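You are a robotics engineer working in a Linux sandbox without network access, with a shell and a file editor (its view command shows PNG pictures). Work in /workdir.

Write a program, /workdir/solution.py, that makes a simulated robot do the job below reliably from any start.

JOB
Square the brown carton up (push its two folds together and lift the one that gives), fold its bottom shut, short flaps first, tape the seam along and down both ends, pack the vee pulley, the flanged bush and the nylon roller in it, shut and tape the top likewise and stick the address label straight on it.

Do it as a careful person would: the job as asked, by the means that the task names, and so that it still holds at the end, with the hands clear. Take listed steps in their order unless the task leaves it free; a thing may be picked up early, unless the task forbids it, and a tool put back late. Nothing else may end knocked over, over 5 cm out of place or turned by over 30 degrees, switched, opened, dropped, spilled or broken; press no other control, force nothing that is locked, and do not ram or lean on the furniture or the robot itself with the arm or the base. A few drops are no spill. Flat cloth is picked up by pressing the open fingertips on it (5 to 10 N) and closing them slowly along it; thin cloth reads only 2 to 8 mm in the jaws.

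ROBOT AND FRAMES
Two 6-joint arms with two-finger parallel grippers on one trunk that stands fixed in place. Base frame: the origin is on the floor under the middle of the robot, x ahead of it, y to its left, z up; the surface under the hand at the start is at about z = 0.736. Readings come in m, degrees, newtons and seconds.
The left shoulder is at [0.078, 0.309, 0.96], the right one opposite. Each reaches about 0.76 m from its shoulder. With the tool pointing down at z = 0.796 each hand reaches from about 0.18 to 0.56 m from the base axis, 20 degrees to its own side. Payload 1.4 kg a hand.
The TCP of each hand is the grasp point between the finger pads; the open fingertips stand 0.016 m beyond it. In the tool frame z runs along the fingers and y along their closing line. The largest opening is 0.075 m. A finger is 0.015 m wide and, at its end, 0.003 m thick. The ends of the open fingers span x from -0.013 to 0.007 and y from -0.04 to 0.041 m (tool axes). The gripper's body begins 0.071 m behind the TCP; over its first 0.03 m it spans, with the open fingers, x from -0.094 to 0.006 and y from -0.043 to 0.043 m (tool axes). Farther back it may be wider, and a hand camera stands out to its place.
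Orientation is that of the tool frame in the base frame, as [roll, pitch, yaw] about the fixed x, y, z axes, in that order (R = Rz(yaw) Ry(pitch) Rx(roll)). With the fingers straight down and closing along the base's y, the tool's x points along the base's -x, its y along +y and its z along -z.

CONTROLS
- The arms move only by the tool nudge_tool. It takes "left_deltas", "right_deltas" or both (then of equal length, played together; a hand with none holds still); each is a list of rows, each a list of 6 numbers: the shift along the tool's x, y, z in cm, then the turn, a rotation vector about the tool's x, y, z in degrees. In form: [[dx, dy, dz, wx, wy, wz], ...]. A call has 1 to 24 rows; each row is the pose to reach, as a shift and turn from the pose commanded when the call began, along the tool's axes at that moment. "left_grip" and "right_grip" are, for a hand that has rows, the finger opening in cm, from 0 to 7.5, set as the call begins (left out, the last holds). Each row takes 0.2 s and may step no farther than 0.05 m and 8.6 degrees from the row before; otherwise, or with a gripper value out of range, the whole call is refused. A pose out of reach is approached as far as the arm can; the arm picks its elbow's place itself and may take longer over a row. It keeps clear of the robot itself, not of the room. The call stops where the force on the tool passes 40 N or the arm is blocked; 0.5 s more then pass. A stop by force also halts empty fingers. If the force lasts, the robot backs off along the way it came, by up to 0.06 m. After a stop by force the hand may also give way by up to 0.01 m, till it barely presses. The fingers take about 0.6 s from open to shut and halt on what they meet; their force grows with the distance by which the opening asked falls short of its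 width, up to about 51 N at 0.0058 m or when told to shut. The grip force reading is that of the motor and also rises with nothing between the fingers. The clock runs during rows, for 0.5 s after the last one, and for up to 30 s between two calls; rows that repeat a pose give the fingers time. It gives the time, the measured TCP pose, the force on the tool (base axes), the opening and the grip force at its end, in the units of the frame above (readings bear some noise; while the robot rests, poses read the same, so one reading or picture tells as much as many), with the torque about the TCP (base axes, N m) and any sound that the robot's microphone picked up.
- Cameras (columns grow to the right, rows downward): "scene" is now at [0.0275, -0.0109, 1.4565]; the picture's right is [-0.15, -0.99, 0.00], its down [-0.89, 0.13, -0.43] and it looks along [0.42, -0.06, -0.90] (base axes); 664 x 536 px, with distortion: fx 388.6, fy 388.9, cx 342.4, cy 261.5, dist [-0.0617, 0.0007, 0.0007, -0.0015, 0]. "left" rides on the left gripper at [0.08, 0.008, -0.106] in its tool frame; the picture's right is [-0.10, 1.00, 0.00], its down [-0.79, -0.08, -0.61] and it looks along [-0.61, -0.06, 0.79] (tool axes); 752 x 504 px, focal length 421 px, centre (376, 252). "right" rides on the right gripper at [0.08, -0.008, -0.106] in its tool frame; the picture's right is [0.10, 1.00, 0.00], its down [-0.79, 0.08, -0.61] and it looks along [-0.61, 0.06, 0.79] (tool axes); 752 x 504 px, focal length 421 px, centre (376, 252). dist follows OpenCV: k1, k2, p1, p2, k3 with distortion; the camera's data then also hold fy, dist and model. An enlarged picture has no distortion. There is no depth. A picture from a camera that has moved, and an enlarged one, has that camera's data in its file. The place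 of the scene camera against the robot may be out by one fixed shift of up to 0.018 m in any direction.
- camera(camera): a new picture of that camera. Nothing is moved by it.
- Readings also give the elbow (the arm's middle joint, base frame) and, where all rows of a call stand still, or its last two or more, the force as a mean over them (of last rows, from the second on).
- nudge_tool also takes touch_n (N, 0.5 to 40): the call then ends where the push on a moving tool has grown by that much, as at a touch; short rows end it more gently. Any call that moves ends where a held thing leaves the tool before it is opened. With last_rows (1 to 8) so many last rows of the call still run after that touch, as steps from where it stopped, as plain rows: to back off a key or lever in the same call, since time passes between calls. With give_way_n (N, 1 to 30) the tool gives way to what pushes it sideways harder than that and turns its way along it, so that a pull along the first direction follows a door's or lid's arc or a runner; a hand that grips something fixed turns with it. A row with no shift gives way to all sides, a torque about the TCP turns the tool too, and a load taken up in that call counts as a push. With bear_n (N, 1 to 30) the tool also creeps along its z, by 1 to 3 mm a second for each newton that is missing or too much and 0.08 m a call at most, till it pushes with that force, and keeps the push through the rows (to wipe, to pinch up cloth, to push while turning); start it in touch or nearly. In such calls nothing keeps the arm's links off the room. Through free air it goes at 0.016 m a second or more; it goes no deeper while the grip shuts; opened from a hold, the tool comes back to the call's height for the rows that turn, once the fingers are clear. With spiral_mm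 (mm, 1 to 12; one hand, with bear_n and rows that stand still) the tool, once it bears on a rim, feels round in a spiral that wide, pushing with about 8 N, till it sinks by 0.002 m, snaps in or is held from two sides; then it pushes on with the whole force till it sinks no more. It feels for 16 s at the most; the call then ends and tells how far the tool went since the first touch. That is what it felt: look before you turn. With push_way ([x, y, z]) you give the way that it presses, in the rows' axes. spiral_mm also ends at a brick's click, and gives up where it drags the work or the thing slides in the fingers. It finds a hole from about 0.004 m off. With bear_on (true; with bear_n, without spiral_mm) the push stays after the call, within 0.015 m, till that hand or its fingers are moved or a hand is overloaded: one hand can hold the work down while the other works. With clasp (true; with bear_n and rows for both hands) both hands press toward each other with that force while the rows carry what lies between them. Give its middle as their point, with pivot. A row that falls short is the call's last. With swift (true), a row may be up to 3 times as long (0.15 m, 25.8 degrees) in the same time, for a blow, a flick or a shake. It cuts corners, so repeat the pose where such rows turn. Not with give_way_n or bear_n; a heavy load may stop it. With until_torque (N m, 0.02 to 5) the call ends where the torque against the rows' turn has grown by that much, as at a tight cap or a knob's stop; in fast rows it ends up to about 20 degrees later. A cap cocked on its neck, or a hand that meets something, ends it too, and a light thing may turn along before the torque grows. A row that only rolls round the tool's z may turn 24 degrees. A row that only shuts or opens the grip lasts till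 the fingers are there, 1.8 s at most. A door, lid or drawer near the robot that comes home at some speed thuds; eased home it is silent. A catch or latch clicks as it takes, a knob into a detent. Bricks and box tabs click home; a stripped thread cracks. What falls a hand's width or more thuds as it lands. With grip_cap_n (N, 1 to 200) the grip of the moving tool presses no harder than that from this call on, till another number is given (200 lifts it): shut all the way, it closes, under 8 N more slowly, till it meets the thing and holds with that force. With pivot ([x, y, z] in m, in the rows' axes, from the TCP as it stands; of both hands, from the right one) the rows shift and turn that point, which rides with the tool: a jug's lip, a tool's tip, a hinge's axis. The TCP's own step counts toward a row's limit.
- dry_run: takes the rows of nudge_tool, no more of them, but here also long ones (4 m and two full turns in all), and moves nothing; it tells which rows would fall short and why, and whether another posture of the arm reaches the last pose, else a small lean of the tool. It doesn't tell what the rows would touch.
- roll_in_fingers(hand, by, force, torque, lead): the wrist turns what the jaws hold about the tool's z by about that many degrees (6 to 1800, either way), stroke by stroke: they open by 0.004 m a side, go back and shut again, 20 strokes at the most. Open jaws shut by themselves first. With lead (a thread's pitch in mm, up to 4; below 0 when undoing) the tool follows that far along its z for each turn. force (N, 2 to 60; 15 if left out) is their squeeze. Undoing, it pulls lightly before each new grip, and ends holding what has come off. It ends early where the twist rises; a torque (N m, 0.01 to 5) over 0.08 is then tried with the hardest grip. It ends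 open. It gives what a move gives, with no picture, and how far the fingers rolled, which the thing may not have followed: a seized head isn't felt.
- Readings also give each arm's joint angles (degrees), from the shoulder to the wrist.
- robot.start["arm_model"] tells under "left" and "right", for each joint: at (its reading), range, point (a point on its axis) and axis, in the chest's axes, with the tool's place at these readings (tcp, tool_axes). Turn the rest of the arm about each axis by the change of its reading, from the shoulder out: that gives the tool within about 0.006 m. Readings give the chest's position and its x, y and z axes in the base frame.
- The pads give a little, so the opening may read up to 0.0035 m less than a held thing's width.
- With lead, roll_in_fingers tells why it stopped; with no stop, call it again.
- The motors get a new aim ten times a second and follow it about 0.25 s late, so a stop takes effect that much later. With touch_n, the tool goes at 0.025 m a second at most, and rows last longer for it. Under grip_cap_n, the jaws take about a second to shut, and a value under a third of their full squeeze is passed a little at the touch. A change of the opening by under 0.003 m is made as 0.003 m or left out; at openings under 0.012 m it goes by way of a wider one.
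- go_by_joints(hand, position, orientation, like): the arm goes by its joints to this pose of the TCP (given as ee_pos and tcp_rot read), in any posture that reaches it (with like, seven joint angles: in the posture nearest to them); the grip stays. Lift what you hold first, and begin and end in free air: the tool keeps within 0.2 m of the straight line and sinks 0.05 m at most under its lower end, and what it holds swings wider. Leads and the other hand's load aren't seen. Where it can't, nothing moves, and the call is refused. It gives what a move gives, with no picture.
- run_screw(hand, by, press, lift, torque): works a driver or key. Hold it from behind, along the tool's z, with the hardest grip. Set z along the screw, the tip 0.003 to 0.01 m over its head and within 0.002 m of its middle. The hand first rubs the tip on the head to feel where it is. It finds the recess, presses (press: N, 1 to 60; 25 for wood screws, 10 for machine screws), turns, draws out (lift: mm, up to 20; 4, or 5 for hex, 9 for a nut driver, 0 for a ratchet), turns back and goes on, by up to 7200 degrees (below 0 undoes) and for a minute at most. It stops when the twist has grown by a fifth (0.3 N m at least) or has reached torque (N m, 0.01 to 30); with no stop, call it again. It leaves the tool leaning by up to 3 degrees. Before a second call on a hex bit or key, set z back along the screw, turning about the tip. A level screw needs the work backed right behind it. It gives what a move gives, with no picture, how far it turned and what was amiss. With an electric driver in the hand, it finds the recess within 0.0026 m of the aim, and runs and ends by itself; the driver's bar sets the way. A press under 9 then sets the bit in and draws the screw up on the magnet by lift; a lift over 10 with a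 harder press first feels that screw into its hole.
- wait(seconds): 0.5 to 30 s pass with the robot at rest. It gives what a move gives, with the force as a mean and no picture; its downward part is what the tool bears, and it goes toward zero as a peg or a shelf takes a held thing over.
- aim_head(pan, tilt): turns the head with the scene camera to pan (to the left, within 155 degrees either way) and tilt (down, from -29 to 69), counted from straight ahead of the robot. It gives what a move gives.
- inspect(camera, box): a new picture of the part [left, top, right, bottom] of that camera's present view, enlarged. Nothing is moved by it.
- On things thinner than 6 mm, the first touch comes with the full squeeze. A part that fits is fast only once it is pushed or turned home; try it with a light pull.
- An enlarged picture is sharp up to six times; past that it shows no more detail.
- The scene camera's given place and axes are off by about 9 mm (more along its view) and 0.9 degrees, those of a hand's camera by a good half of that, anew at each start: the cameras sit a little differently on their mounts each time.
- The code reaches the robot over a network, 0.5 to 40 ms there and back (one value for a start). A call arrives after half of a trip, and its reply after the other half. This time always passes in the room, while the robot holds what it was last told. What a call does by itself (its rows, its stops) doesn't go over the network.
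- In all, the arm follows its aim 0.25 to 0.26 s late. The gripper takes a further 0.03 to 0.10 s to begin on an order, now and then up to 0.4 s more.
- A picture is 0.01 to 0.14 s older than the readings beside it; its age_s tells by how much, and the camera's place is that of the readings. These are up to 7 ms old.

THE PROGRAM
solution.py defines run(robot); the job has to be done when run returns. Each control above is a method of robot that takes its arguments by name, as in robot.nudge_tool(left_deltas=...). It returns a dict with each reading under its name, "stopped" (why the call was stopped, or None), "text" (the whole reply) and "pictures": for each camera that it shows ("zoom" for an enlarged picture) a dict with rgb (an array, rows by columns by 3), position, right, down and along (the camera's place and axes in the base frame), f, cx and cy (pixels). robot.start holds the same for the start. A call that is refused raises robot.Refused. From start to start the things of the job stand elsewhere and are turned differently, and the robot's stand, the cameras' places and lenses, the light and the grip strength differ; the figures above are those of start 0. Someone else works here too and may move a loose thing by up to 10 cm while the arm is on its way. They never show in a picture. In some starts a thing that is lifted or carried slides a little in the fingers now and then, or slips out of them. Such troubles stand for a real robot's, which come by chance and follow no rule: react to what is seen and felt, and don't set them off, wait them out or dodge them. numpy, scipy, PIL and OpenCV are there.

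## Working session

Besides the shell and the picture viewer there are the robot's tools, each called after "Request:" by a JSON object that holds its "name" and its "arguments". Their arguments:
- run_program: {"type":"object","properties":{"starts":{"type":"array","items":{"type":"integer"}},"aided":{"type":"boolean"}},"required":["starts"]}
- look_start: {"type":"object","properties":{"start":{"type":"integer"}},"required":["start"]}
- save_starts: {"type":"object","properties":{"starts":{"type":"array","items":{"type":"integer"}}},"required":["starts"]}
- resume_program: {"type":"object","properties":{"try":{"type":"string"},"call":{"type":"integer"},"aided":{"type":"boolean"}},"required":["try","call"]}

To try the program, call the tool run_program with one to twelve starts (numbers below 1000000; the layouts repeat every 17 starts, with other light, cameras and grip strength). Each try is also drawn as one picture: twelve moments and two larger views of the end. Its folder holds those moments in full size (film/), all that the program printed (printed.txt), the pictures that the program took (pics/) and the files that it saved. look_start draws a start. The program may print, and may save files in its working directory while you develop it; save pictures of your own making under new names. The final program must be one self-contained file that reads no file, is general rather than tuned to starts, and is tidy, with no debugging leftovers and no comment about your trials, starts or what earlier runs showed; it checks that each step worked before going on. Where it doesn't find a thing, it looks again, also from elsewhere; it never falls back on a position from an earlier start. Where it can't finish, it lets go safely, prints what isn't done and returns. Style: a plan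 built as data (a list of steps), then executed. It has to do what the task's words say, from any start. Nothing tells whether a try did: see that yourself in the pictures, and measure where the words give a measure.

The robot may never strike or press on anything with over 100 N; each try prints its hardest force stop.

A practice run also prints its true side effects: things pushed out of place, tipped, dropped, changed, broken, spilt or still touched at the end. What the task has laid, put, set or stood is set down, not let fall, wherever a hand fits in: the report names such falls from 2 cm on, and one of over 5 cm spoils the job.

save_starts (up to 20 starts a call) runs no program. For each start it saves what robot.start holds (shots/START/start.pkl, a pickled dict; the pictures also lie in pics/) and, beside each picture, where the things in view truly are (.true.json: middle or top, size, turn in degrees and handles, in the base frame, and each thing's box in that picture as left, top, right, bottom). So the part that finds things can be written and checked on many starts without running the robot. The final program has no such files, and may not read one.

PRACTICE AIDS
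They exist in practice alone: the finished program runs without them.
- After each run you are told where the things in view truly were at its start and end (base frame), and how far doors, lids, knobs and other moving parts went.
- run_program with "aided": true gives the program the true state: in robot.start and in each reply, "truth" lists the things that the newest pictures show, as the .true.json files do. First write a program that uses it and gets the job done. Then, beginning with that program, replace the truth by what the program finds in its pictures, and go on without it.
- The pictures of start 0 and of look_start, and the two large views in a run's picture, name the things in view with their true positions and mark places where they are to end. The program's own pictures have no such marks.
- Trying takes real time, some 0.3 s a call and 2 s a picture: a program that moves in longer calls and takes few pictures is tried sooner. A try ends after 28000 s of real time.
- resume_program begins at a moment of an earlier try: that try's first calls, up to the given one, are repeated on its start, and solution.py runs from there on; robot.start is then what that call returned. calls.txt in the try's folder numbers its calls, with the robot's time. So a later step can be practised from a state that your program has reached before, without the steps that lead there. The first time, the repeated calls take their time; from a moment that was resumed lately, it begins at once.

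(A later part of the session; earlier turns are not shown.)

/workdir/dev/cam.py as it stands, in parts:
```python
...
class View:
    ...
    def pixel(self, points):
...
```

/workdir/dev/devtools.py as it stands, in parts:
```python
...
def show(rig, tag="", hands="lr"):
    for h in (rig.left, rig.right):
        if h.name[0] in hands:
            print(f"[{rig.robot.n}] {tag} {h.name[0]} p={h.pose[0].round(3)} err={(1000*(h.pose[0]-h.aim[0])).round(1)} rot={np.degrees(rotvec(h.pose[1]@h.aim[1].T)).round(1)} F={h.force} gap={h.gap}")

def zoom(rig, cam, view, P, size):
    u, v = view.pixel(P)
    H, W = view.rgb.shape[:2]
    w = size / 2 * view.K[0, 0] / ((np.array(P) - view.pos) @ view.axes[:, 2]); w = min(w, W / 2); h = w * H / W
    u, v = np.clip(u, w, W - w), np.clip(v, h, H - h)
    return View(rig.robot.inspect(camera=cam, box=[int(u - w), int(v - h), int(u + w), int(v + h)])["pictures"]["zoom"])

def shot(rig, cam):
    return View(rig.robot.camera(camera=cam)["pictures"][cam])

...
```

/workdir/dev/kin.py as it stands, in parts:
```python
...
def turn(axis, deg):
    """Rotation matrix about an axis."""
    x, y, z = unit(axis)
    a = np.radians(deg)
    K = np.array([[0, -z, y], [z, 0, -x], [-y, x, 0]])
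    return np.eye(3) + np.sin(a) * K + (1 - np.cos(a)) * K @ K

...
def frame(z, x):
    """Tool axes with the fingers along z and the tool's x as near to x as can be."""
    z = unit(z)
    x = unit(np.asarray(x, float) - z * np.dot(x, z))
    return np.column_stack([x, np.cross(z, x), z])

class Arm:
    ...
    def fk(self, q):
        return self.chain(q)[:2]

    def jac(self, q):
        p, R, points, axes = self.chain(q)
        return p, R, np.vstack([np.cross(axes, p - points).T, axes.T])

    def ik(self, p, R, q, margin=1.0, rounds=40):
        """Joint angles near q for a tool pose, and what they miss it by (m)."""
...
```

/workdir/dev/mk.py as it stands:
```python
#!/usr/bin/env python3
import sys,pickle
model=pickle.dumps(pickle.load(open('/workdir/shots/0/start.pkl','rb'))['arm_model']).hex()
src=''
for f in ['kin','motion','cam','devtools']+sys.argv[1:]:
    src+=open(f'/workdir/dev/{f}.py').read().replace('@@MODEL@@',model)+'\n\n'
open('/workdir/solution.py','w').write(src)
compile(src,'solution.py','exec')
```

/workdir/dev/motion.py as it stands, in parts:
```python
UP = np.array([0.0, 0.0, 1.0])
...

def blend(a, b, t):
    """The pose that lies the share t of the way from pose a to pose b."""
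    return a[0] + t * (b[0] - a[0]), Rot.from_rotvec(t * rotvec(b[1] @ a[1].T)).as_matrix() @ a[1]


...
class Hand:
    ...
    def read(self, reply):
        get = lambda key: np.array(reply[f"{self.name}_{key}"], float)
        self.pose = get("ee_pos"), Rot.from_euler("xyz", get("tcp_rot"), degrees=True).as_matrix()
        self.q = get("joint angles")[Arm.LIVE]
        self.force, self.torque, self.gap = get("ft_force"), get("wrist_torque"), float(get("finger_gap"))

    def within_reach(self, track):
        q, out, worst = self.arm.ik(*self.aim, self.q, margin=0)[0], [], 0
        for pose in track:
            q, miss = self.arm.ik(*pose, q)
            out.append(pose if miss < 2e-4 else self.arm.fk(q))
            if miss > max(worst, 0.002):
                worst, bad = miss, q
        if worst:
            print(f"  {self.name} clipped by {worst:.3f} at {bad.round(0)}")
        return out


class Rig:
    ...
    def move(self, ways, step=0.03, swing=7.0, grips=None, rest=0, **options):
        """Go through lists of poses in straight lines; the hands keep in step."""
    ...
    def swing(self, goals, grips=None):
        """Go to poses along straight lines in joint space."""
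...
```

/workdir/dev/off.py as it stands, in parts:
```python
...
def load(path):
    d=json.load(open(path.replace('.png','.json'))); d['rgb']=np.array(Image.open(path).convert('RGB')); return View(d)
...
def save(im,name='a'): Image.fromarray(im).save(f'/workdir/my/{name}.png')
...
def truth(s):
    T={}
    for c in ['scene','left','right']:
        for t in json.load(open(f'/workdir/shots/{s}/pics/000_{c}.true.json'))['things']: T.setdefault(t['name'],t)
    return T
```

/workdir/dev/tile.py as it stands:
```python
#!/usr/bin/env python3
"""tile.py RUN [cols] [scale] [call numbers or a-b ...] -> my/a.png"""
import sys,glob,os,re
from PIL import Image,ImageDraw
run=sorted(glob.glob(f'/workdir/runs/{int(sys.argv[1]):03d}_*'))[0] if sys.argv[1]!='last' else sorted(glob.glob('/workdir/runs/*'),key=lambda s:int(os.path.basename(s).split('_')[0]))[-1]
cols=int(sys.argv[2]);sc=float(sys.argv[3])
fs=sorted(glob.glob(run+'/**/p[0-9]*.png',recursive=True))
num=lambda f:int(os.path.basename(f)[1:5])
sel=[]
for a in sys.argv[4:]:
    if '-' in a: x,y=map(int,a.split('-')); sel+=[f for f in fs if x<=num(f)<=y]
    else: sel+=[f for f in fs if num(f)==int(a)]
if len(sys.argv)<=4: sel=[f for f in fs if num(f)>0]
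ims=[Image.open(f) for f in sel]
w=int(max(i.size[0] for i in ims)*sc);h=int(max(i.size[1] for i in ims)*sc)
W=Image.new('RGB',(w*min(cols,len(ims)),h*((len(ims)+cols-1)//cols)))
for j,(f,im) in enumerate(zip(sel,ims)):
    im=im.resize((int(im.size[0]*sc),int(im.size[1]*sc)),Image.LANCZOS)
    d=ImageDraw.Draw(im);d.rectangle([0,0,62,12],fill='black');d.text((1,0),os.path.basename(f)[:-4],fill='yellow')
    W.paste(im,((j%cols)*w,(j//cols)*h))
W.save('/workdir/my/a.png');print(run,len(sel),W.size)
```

Request:
{"name": "run_program", "arguments": {"starts": [0], "aided": true}}

```text
start 0: the program ran to its end; ended at 24 s after 16 calls; force stops 0; side effects: pk gun is still touched; picture: runs/008_start0/film.png
truly, at the start (base frame, m): brown carton middle [0.361, -0.171, 0.738], turned -105.0 degrees; vee pulley middle [0.318, 0.02, 0.75], turned -1.0 degrees; brown carton inside top [0.32, -0.159, 0.814], turned -105.0 degrees; flanged bush middle [0.392, 0.043, 0.751], turned -118.0 degrees; nylon roller middle [0.286, 0.132, 0.752], turned 162.0 degrees; address label middle [0.454, 0.148, 0.811], turned -85.0 degrees; brown carton left bottom flap middle [0.289, -0.12, 0.744], turned to 0.0 degrees (shut 90.0, open 0.0); brown carton front bottom flap middle [0.278, -0.148, 0.738], turned to 0.0 degrees (shut 90.0, open 0.0); brown carton left wall middle [0.369, -0.142, 0.744], turned to 2.0 degrees (shut 90.0, open 0.0); top nut middle [0.36, 0.481, 0.743], turned 87.0 degrees; brown carton back bottom flap middle [0.238, -0.292, 0.747], turned to 0.0 degrees (shut 90.0, open 0.0); brown carton back wall middle [0.321, -0.315, 0.747], turned to 178.0 degrees (shut 90.0, open 0.0); die spring middle [0.463, 0.437, 0.761], turned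 -93.0 degrees; brown carton left top flap middle [0.448, -0.164, 0.744], turned to 0.0 degrees (shut 90.0, open 0.0); brown carton front top flap middle [0.444, -0.194, 0.738], turned to 0.0 degrees (shut 90.0, open 0.0); brown carton back top flap middle [0.404, -0.338, 0.747], turned to 0.0 degrees (shut 90.0, open 0.0)
truly, at the end (base frame, m): vee pulley middle [0.318, 0.02, 0.75], turned -1.0 degrees; brown carton inside top [0.32, -0.159, 0.814], turned -105.0 degrees; flanged bush middle [0.392, 0.043, 0.751], turned -118.0 degrees; nylon roller middle [0.286, 0.132, 0.752], turned 162.0 degrees; address label middle [0.454, 0.148, 0.811], turned -85.0 degrees; red tape gun middle [0.424, -0.291, 0.961], turned 131.0 degrees; top nut middle [0.36, 0.481, 0.743], turned 87.0 degrees; brown carton back top flap middle [0.404, -0.338, 0.747], turned to 0.0 degrees (shut 90.0, open 0.0); brown carton back wall middle [0.321, -0.315, 0.747], turned to 178.0 degrees (shut 90.0, open 0.0); brown carton front top flap middle [0.444, -0.194, 0.738], turned to 0.0 degrees (shut 90.0, open 0.0); brown carton left top flap middle [0.448, -0.164, 0.744], turned to 0.0 degrees (shut 90.0, open 0.0); die spring middle [0.463, 0.437, 0.761], turned -93.0 degrees; leaflet middle [0.654, -0.189, 0.869], turned -92.0 degrees; brown carton left wall middle [0.369, -0.142, 0.744], turned to 2.0 degrees (shut 90.0, open 0.0); brown carton back bottom flap middle [0.238, -0.292, 0.747], turned to 0.0 degrees (shut 90.0, open 0.0); strip guide middle [0.343, 0.637, 0.741], turned -87.0 degrees
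truly, parts that move: brown carton left bottom flap turns from 90 (shut) to 0 (open) degrees: 0 at the start, 0 to 0 on the way, 0 at the end; brown carton front bottom flap turns from 90 (shut) to 0 (open) degrees: 0 at the start, 0 to 0 on the way, 0 at the end; brown carton left wall turns from 90 (shut) to 0 (open) degrees: 2 at the start, 2 to 2 on the way, 2 at the end; brown carton back bottom flap turns from 90 (shut) to 0 (open) degrees: 0 at the start, 0 to 0 on the way, 0 at the end; brown carton back wall turns from 90 (shut) to 0 (open) degrees: 178 at the start, 178 to 178 on the way, 178 at the end; brown carton left top flap turns from 90 (shut) to 0 (open) degrees: 0 at the start, 0 to 0 on the way, 0 at the end; brown carton front top flap turns from 90 (shut) to 0 (open) degrees: 0 at the start, 0 to 0 on the way, 0 at the end; brown carton back top flap turns from 90 (shut) to 0 (open) degrees: 0 at the start, 0 to 0 on the way, 0 at the end
out of reach right [ 0.337 -0.571  0.859] 0.13065726757612214 [-48.4134  20.7495 108.2638  50.9482  89.8528 117.    ]
[2]  r p=[ 0.33  -0.544  0.863] err=[ 0.6 -0.   4.3] rot=[-0.5  0.   0.5] F=[-1.1  1.1  0.8] gap=0.075
[-48.3  20.2 108.   51.4  90.2 116.7]
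   gun {'centre': [0.387, -0.553, 0.765], 'yaw': 0.0, 'tilt': 0, 'foot_top_z': [0.736, 0.794], 'handles': [[0.294, -0.571, 0.765]]} ['red tape gun']
  right clipped by 0.131 at [-48.  34. 116.  30.  90. 117.]
  right clipped by 0.105 at [-48.  34. 117.  29.  89. 117.]
  right clipped by 0.105 at [-49.  34. 117.  29.  89. 117.]
[7]  r p=[ 0.329 -0.544  0.758] err=[ 0.7 -2.5  5. ] rot=[-0.8  0.1  0.2] F=[0.1 0.4 0.9] gap=0.075
  [8] nudge_tool stopped=None {'left_mean force': [0.07, -0.25, 0.04], 'right_mean force': [-0.58, -0.41, 3.69]}
[8]  r p=[ 0.333 -0.548  0.76 ] err=[ 4.6 -7.2  6.7] rot=[-1.4 -1.  -0.2] F=[ 0.1 -0.8  5.8] gap=0.0218
   gun {'centre': [0.383, -0.529, 0.767], 'yaw': 12.0, 'tilt': 4, 'foot_top_z': [0.731, 0.803], 'handles': [[0.295, -0.565, 0.766]]} ['red tape gun']
  right clipped by 0.131 at [-48.  19. 106.  55.  90. 117.]
  [10] nudge_tool stopped=None {'left_mean force': [-0.13, 0.21, -0.3], 'right_mean force': [0.28, -0.05, -5.46]}
[10]  r p=[ 0.316 -0.538  0.859] err=[-13.    6.  -19.6] rot=[ 1.4  4.2 -0.1] F=[-0.3  0.3 -4.8] gap=0.0218
   gun {'centre': [0.366, -0.52, 0.86], 'yaw': 12.0, 'tilt': 4, 'foot_top_z': [0.82, 0.899], 'handles': [[0.278, -0.557, 0.866]]} ['red tape gun']
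[0.0135 2.0555 1.5092 0.273  2.2472 0.2   ] [-0.14  0.29 -0.01]
  right clipped by 0.126 at [-52.  -6. 128.  29.  83. 117.]
[13]  r p=[ 0.436 -0.277  1.01 ] err=[ -4.8  -2.4 -30.5] rot=[ 2.1  7.3 -1. ] F=[ 2.1 -0.5 -5.5] gap=0.0218
  [14] wait stopped=None {'left_mean force': [0.01, -0.13, -0.15], 'right_mean force': [1.43, -0.67, -4.12]}
[-0.419   1.4478  0.6931  5.1515  0.584   0.4962] [ 0.09  0.03 -0.03]
   gun {'centre': [0.424, -0.291, 0.961], 'yaw': 131.0, 'tilt': 88, 'foot_top_z': [0.8, 1.121], 'handles': [[0.423, -0.284, 1.055]]} ['red tape gun']
```

```bash
cd /workdir; dev/tile.py last 3 0.6
```

```text
/workdir/runs/008_start0 6 (1353, 642)
```

View /workdir/my/a.png

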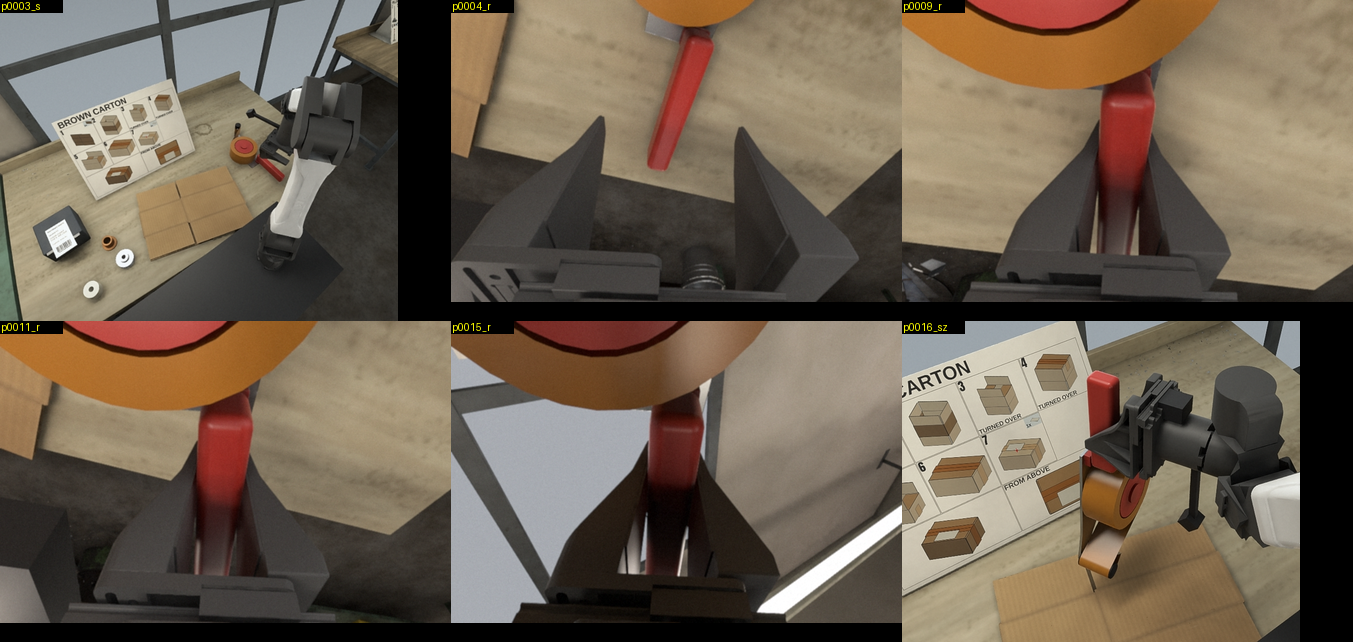

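```bash
cd /workdir && python3 - <<'EOF'
s=open('dev/motion.py').read()
s=s.replace('''
    def within_reach(''','''
    def braced(self, pose, loads):
        """The aim at which the soft joints hold a pose against loads (point, force on the tool)."""
        q = self.arm.ik(*pose, self.q)[0]
        J = self.arm.jac(q)[2]
        wrench = sum(np.r_[f, np.cross(p - pose[0], f)] for p, f in loads)
        return self.arm.fk(q - np.degrees(J.T @ wrench / STIFFNESS))

    def within_reach(''')
s=s.replace("\n\ndef blend","STIFFNESS = np.array([80, 80, 80, 10, 10, 10.0])\n\n\ndef blend",1)
open('dev/motion.py','w').write(s)
EOF
cat > dev/e6.py <<'EOF'
BASE = 14
def gun(rig):
    g = rig.robot.fresh.get("red tape gun")
    print("   gun", {k: v for k, v in g.items() if k not in ("name", "box", "size")} if g else None, [n for n in rig.robot.fresh if "tape" in n and "gun" not in n], rig.robot.fresh.get("brown carton back wall", {}).get("centre"))
def main(robot):
    rig = Rig(robot, robot.start); L, R = rig.left, rig.right
    t = turn(UP, 120)[:, 0]; zg = np.cross(UP, t)
    def pose(P, pitch, N=None):
        xg = -UP * np.cos(np.radians(pitch)) - t * np.sin(np.radians(pitch))
        Rg = np.column_stack([xg, np.cross(zg, xg), zg])
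        out = P + Rg @ [-0.191, 0.032, -0.006], Rg @ frame([0, 0, -1], [1, 0, 0])
        if N is None: return out
        return R.braced(out, [(P + Rg @ [-0.12, 0.045, 0], -4.3 * UP), (P, N * UP)])
    R.aim = pose(np.array([0.42, -0.25, 0.85]), 0)
    P0 = np.array([0.40, -0.33, 0.761])
    rig.swing({L: (np.array([0.47, -0.10, 0.82]), frame([-0.2, -1, -0.75], [1, 0, 0]))})
    rig.move({R: pose(P0 + 0.04 * UP, 15, 0)}); show(rig, "", "r"); gun(rig)
    sv = shot(rig, "scene"); lv = shot(rig, "left")
    def look(): zoom(rig, "scene", sv, P0 + 0.05 * t + 0.04 * UP, 0.25); zoom(rig, "left", lv, P0 + 0.05 * t + 0.04 * UP, 0.3)
    look()
    rig.move({R: pose(P0, 15, 5)}, step=0.01); show(rig, "down", "r"); gun(rig)
    rig.move({R: pose(P0 + 0.05 * t, 15, 5)}, step=0.01, rest=3); show(rig, "", "r"); gun(rig)
    rig.move({R: pose(P0 + 0.10 * t, 15, 5)}, step=0.01, rest=3); show(rig, "", "r"); gun(rig)
    look()
    rig.move({R: pose(P0 + 0.10 * t, -35, 5)}, swing=5, rest=3); show(rig, "", "r"); gun(rig)
    look()
    rig.move({R: pose(P0 + 0.11 * t + 0.04 * UP, -60, 0)}, swing=5, rest=3); show(rig, "", "r"); gun(rig)
    look()
EOF
dev/mk.py e6
```

```text
(no output)
```

Request:
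{"name": "resume_program", "arguments": {"try": "008_start0", "call": 14, "aided": true}}

```text
start 0: the program ran to its end; ended at 44 s after 17 calls; force stops 0; side effects: pk gun is still touched; picture: runs/009_start0/film.png
truly, at the start (base frame, m): brown carton middle [0.361, -0.171, 0.738], turned -105.0 degrees; vee pulley middle [0.318, 0.02, 0.75], turned -1.0 degrees; brown carton inside top [0.32, -0.159, 0.814], turned -105.0 degrees; flanged bush middle [0.392, 0.043, 0.751], turned -118.0 degrees; nylon roller middle [0.286, 0.132, 0.752], turned 162.0 degrees; address label middle [0.454, 0.148, 0.811], turned -85.0 degrees; brown carton left bottom flap middle [0.289, -0.12, 0.744], turned to 0.0 degrees (shut 90.0, open 0.0); brown carton front bottom flap middle [0.278, -0.148, 0.738], turned to 0.0 degrees (shut 90.0, open 0.0); brown carton left wall middle [0.369, -0.142, 0.744], turned to 2.0 degrees (shut 90.0, open 0.0); top nut middle [0.36, 0.481, 0.743], turned 87.0 degrees; brown carton back bottom flap middle [0.238, -0.292, 0.747], turned to 0.0 degrees (shut 90.0, open 0.0); brown carton back wall middle [0.321, -0.315, 0.747], turned to 178.0 degrees (shut 90.0, open 0.0); die spring middle [0.463, 0.437, 0.761], turned -93.0 degrees; brown carton left top flap middle [0.448, -0.164, 0.744], turned to 0.0 degrees (shut 90.0, open 0.0); brown carton front top flap middle [0.444, -0.194, 0.738], turned to 0.0 degrees (shut 90.0, open 0.0); brown carton back top flap middle [0.404, -0.338, 0.747], turned to 0.0 degrees (shut 90.0, open 0.0)
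truly, at the end (base frame, m): brown carton middle [0.361, -0.171, 0.738], turned -105.0 degrees; vee pulley middle [0.318, 0.02, 0.75], turned -1.0 degrees; brown carton inside top [0.32, -0.159, 0.814], turned -105.0 degrees; flanged bush middle [0.392, 0.043, 0.751], turned -118.0 degrees; nylon roller middle [0.286, 0.132, 0.752], turned 162.0 degrees; address label middle [0.454, 0.148, 0.811], turned -85.0 degrees; red tape gun middle [0.399, -0.341, 0.827], turned 119.0 degrees; brown carton left top flap middle [0.448, -0.163, 0.744], turned to 0.0 degrees (shut 90.0, open 0.0); brown carton back top flap middle [0.404, -0.338, 0.747], turned to 0.4 degrees (shut 90.0, open 0.0); brown carton left wall middle [0.369, -0.142, 0.744], turned to 2.0 degrees (shut 90.0, open 0.0); brown carton front top flap middle [0.444, -0.194, 0.738], turned to 0.0 degrees (shut 90.0, open 0.0); brown carton back wall middle [0.321, -0.315, 0.747], turned to 178.0 degrees (shut 90.0, open 0.0); brown carton left bottom flap middle [0.289, -0.12, 0.744], turned to 0.0 degrees (shut 90.0, open 0.0); leaflet middle [0.654, -0.189, 0.869], turned -92.0 degrees; brown carton front bottom flap middle [0.278, -0.148, 0.738], turned to 0.0 degrees (shut 90.0, open 0.0); label feeder middle [0.487, 0.151, 0.773], turned -85.0 degrees
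truly, parts that move: brown carton left bottom flap turns from 90 (shut) to 0 (open) degrees: 0 at the start, 0 to 0 on the way, 0 at the end; brown carton front bottom flap turns from 90 (shut) to 0 (open) degrees: 0 at the start, 0 to 0 on the way, 0 at the end; brown carton left wall turns from 90 (shut) to 0 (open) degrees: 2 at the start, 2 to 2 on the way, 2 at the end; brown carton back bottom flap turns from 90 (shut) to 0 (open) degrees: 0 at the start, 0 to 0 on the way, 0 at the end; brown carton back wall turns from 90 (shut) to 0 (open) degrees: 178 at the start, 178 to 178 on the way, 178 at the end; brown carton left top flap turns from 90 (shut) to 0 (open) degrees: 0 at the start, 0 to 0 on the way, 0 at the end; brown carton front top flap turns from 90 (shut) to 0 (open) degrees: 0 at the start, 0 to 0 on the way, 0 at the end; brown carton back top flap turns from 90 (shut) to 0 (open) degrees: 0 at the start, 0 to 0.5 on the way, 0.4 at the end
out of reach left [ 0.47 -0.1   0.82] 0.07482406675815982 [  34.0083   50.8099   86.0782   15.3179   42.0019 -117.    ]
[16]  r p=[ 0.398 -0.311  0.997] err=[ -4.2   2.8 -25.1] rot=[ 4.1  7.2 -0.1] F=[ 1.7  0.5 -2.6] gap=0.0218
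   gun {'centre': [0.399, -0.339, 0.954], 'yaw': -46.0, 'tilt': 94, 'foot_top_z': [0.788, 1.119], 'handles': [[0.375, -0.307, 1.04]]} [] [0.321, -0.315, 0.747]
[21] down r p=[ 0.395 -0.31   0.951] err=[0.2 0.5 0.3] rot=[ 0.9  0.9 -0.2] F=[ 0.4 -0.1  2.2] gap=0.0218
   gun {'centre': [0.395, -0.337, 0.909], 'yaw': -48.0, 'tilt': 93, 'foot_top_z': [0.744, 1.074], 'handles': [[0.373, -0.306, 0.996]]} [] [0.321, -0.315, 0.745]
  [22] nudge_tool stopped=None {'left_mean force': [-1.77, 1.07, 0.74], 'right_mean force': [1.86, -0.89, -3.06]}
[22]  r p=[ 0.377 -0.269  0.953] err=[-1.8  0.7 -9. ] rot=[1.3 2.9 0.4] F=[ 0.6 -1.5 -2.4] gap=0.0218
   gun {'centre': [0.377, -0.297, 0.91], 'yaw': -48.0, 'tilt': 93, 'foot_top_z': [0.745, 1.075], 'handles': [[0.355, -0.266, 0.998]]} [] [0.321, -0.315, 0.747]
  right clipped by 0.006 at [ -6. -20. 174. -70.  54. -15.]
  [23] nudge_tool stopped=None {'left_mean force': [-1.84, 1.26, 0.68], 'right_mean force': [0.35, -0.67, -3.9]}
[23]  r p=[ 0.364 -0.222  0.973] err=[ -7.5   1.3 -34.2] rot=[1.  8.3 0.6] F=[ 0.2 -1.4 -4.1] gap=0.0218
   gun {'centre': [0.365, -0.25, 0.929], 'yaw': -44.0, 'tilt': 94, 'foot_top_z': [0.764, 1.094], 'handles': [[0.342, -0.221, 1.016]]} [] [0.321, -0.315, 0.747]
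  right clipped by 0.024 at [-29.  20. 161. -87.  32.  21.]
  [26] nudge_tool stopped=None {'left_mean force': [-1.73, 1.26, 0.7], 'right_mean force': [-0.38, 1.14, 1.85]}
[26]  r p=[ 0.418 -0.354  0.88 ] err=[-4.1  4.1 -7.3] rot=[ 2.7  3.5 -0.1] F=[0.1 1.1 1.3] gap=0.0218
   gun {'centre': [0.391, -0.333, 0.836], 'yaw': 119.0, 'tilt': 89, 'foot_top_z': [0.679, 0.993], 'handles': [[0.415, -0.374, 0.918]]} [] [0.321, -0.315, 0.747]
  right clipped by 0.004 at [-39.  46. 137. -87.  21.  62.]
  [29] nudge_tool stopped=None {'left_mean force': [-1.83, 1.29, 0.55], 'right_mean force': [-0.45, 0.14, -1.93]}
[29]  r p=[ 0.436 -0.384  0.853] err=[ -1.9   2.1 -10.9] rot=[ 0.2  2.3 -0.4] F=[ 0.4 -0.1 -1.6] gap=0.0218
   gun {'centre': [0.399, -0.341, 0.827], 'yaw': 119.0, 'tilt': 88, 'foot_top_z': [0.715, 0.94], 'handles': [[0.439, -0.412, 0.876]]} [] [0.321, -0.315, 0.747]
```

```bash
cd /workdir; dev/tile.py last 4 0.62 19-100; head -8 runs/009*/printed.txt
```

```text
/workdir/runs/009_start0 8 (1864, 664)
out of reach left [ 0.47 -0.1   0.82] 0.07482406675815982 [  34.0083   50.8099   86.0782   15.3179   42.0019 -117.    ]
[16]  r p=[ 0.398 -0.311  0.997] err=[ -4.2   2.8 -25.1] rot=[ 4.1  7.2 -0.1] F=[ 1.7  0.5 -2.6] gap=0.0218
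   gun {'centre': [0.399, -0.339, 0.954], 'yaw': -46.0, 'tilt': 94, 'foot_top_z': [0.788, 1.119], 'handles': [[0.375, -0.307, 1.04]]} [] [0.321, -0.315, 0.747]
[21] down r p=[ 0.395 -0.31   0.951] err=[0.2 0.5 0.3] rot=[ 0.9  0.9 -0.2] F=[ 0.4 -0.1  2.2] gap=0.0218
   gun {'centre': [0.395, -0.337, 0.909], 'yaw': -48.0, 'tilt': 93, 'foot_top_z': [0.744, 1.074], 'handles': [[0.373, -0.306, 0.996]]} [] [0.321, -0.315, 0.745]
  [22] nudge_tool stopped=None {'left_mean force': [-1.77, 1.07, 0.74], 'right_mean force': [1.86, -0.89, -3.06]}
[22]  r p=[ 0.377 -0.269  0.953] err=[-1.8  0.7 -9. ] rot=[1.3 2.9 0.4] F=[ 0.6 -1.5 -2.4] gap=0.0218
   gun {'centre': [0.377, -0.297, 0.91], 'yaw': -48.0, 'tilt': 93, 'foot_top_z': [0.745, 1.075], 'handles': [[0.355, -0.266, 0.998]]} [] [0.321, -0.315, 0.747]
```

View /workdir/my/a.png

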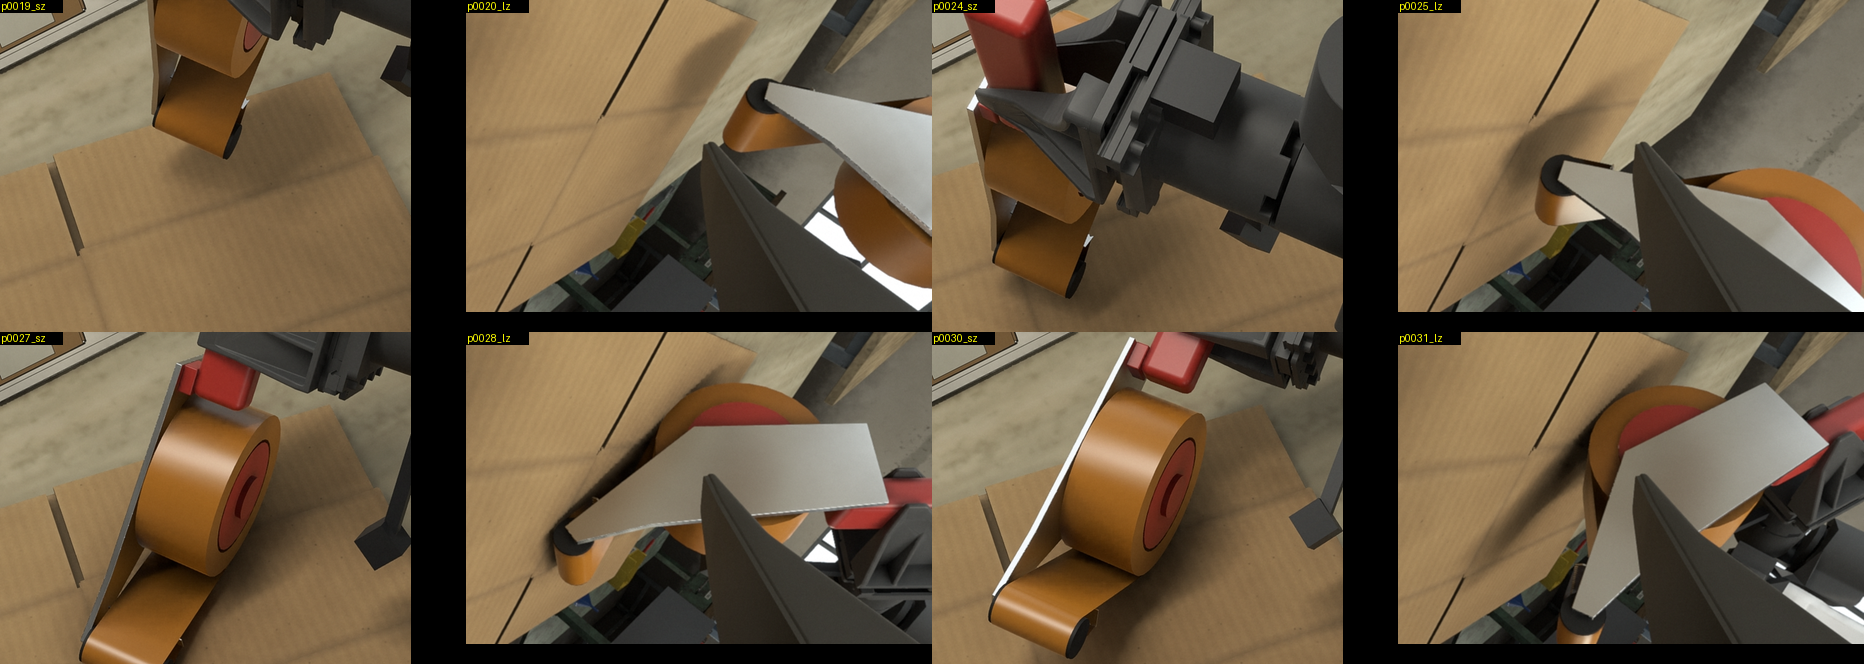

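```bash
cd /workdir && python3 - <<'EOF'
exec(open('/workdir/dev/off.py').read())
ims=[]
for s in range(17):
    v=load(f'shots/{s}/pics/000_scene.png'); T=truth(s); zt=T['vee pulley']['foot_top_z'][0]
    res=0.003
    xs=np.arange(0.92,0.1,-res); ys=np.arange(0.36,-0.8,-res)
    X,Y=np.meshgrid(xs,ys,indexing='ij'); uv=v.pixel(np.dstack([X,Y,X*0+zt])).astype(np.float32)
    im=cv2.remap(v.rgb,uv[...,0],uv[...,1],cv2.INTER_LINEAR); im=np.clip(im*(110/im.mean()),0,255).astype(np.uint8)
    for x in np.arange(0.2,0.91,0.1): i=int((0.92-x)/res); im[i]=im[i]*0.6+np.array([0,100,100])
    for y in np.arange(-0.7,0.35,0.1): i=int((0.36-y)/res); im[:,i]=im[:,i]*0.6+(np.array([100,0,0]) if abs(y)<0.01 else np.array([0,100,100]))
    cv2.putText(im,str(s),(3,18),0,0.6,(255,255,0),2)
    ims.append(im)
ims+=[ims[0]*0]*3
save(np.vstack([np.hstack(ims[i*5:i*5+5]) for i in range(4)]))
EOF
```

```text
(no output)
```

View /workdir/my/a.png

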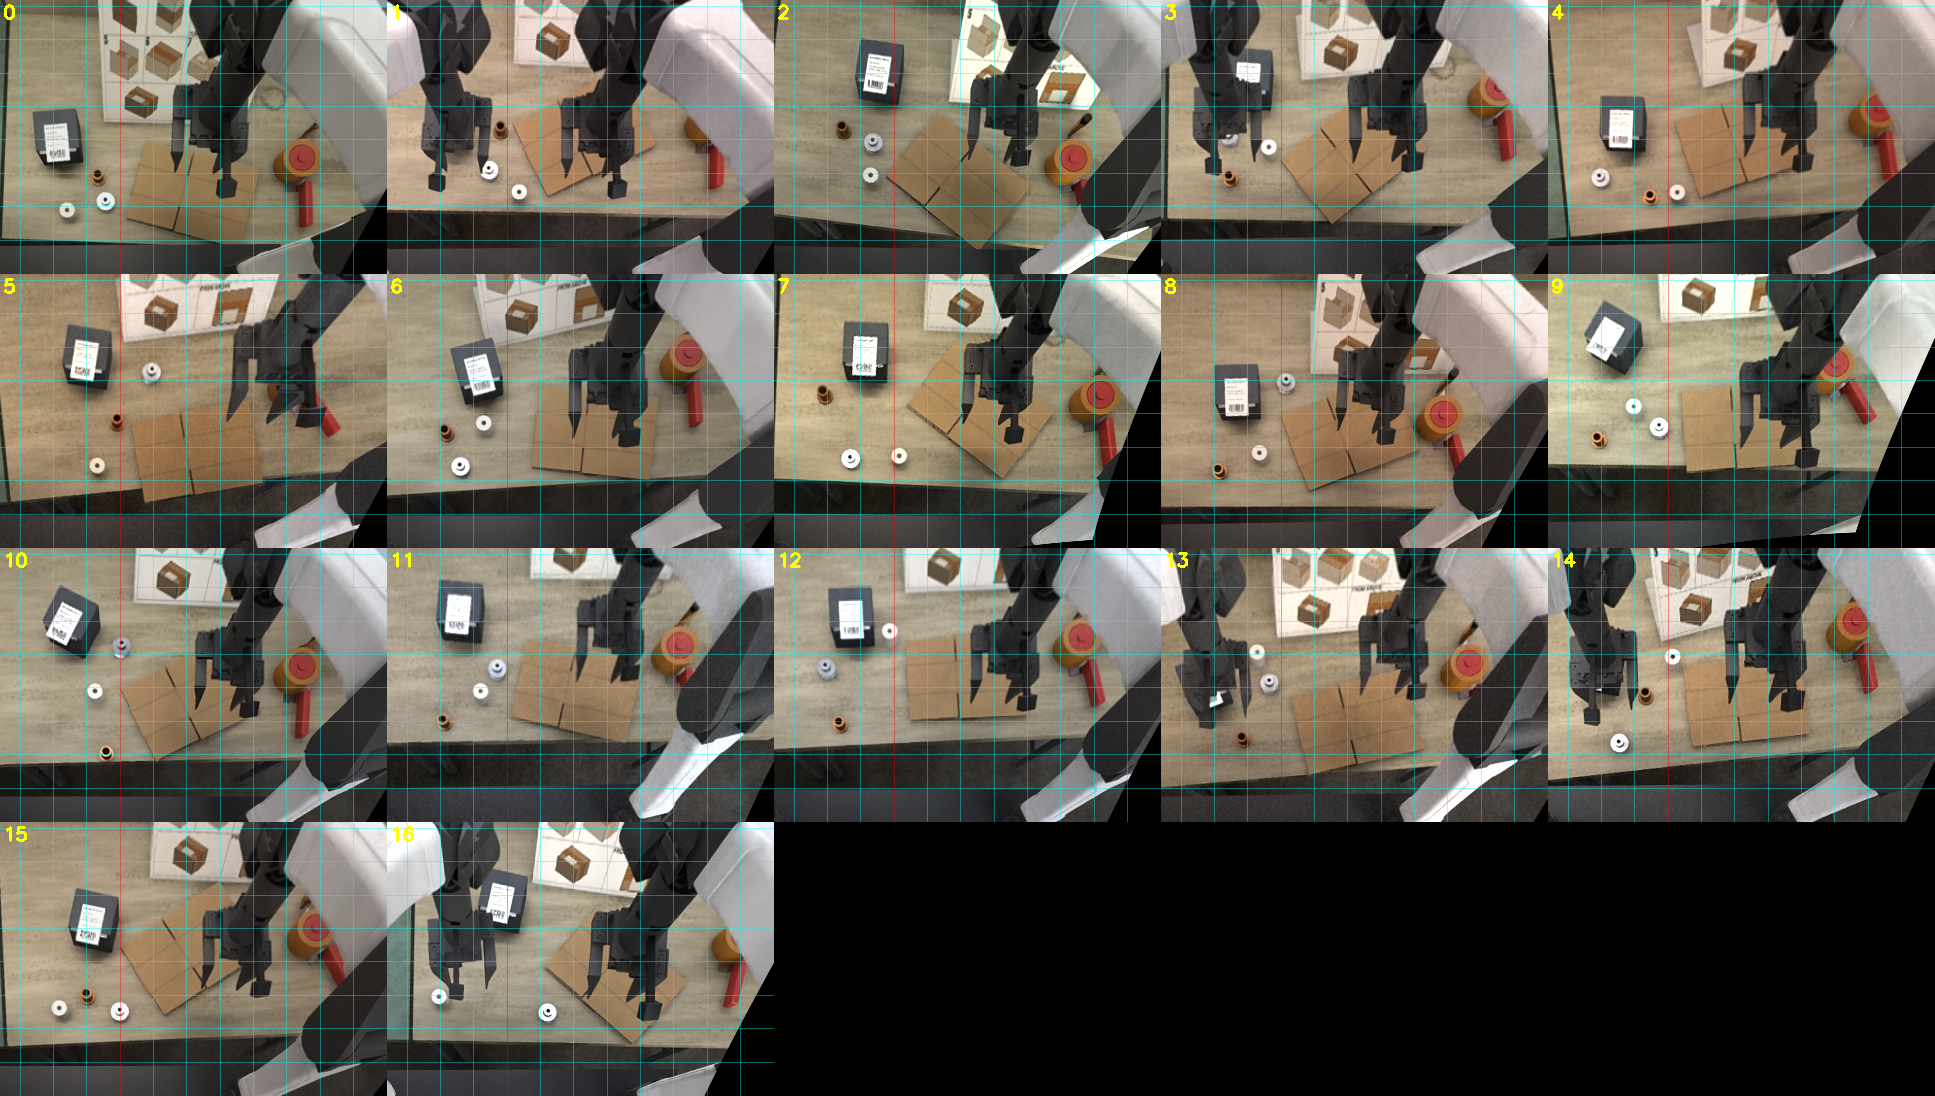

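```bash
cd /workdir && python3 - <<'EOF'
exec(open('/workdir/dev/off.py').read())
ims=[]
for f,p,R,ax,off in [('006',[0.453,0.002,1.058],frame([0.3,-1,0],[-1,0,-0.3]),0,[0,0,0]),('011',[0.452,0,1.047],frame([0.3,-1,0],[0.6,0,-1]),1,[-0.03,0,0])]:
    v=load(f'runs/004_start0/pics/{f}_zoom.png'); res=0.0004
    zs=np.arange(-0.3,0.05,res); a=np.arange(-0.13,0.12,res)
    A,Z=np.meshgrid(a,zs,indexing='ij'); P=np.array(p)+R@off+A[...,None]*R[:,ax]+Z[...,None]*R[:,2]
    uv=v.pixel(P).astype(np.float32); im=cv2.remap(v.rgb,uv[...,0],uv[...,1],cv2.INTER_CUBIC); im=(255*(im/255)**0.6).astype(np.uint8)
    for k in range(-30,13):
        w=0.5 if k%5==0 else 0.12
        i=int(round((k*0.01+0.13)/res)); j=int(round((k*0.01+0.3)/res))
        if 0<=i<len(a): im[i]=im[i]*(1-w)+w*np.array([0,255,255])
        if 0<=j<len(zs): im[:,j]=im[:,j]*(1-w)+w*np.array([0,255,255])
    ims.append(im)
save(np.hstack(ims))
EOF
```

```text
(no output)
```

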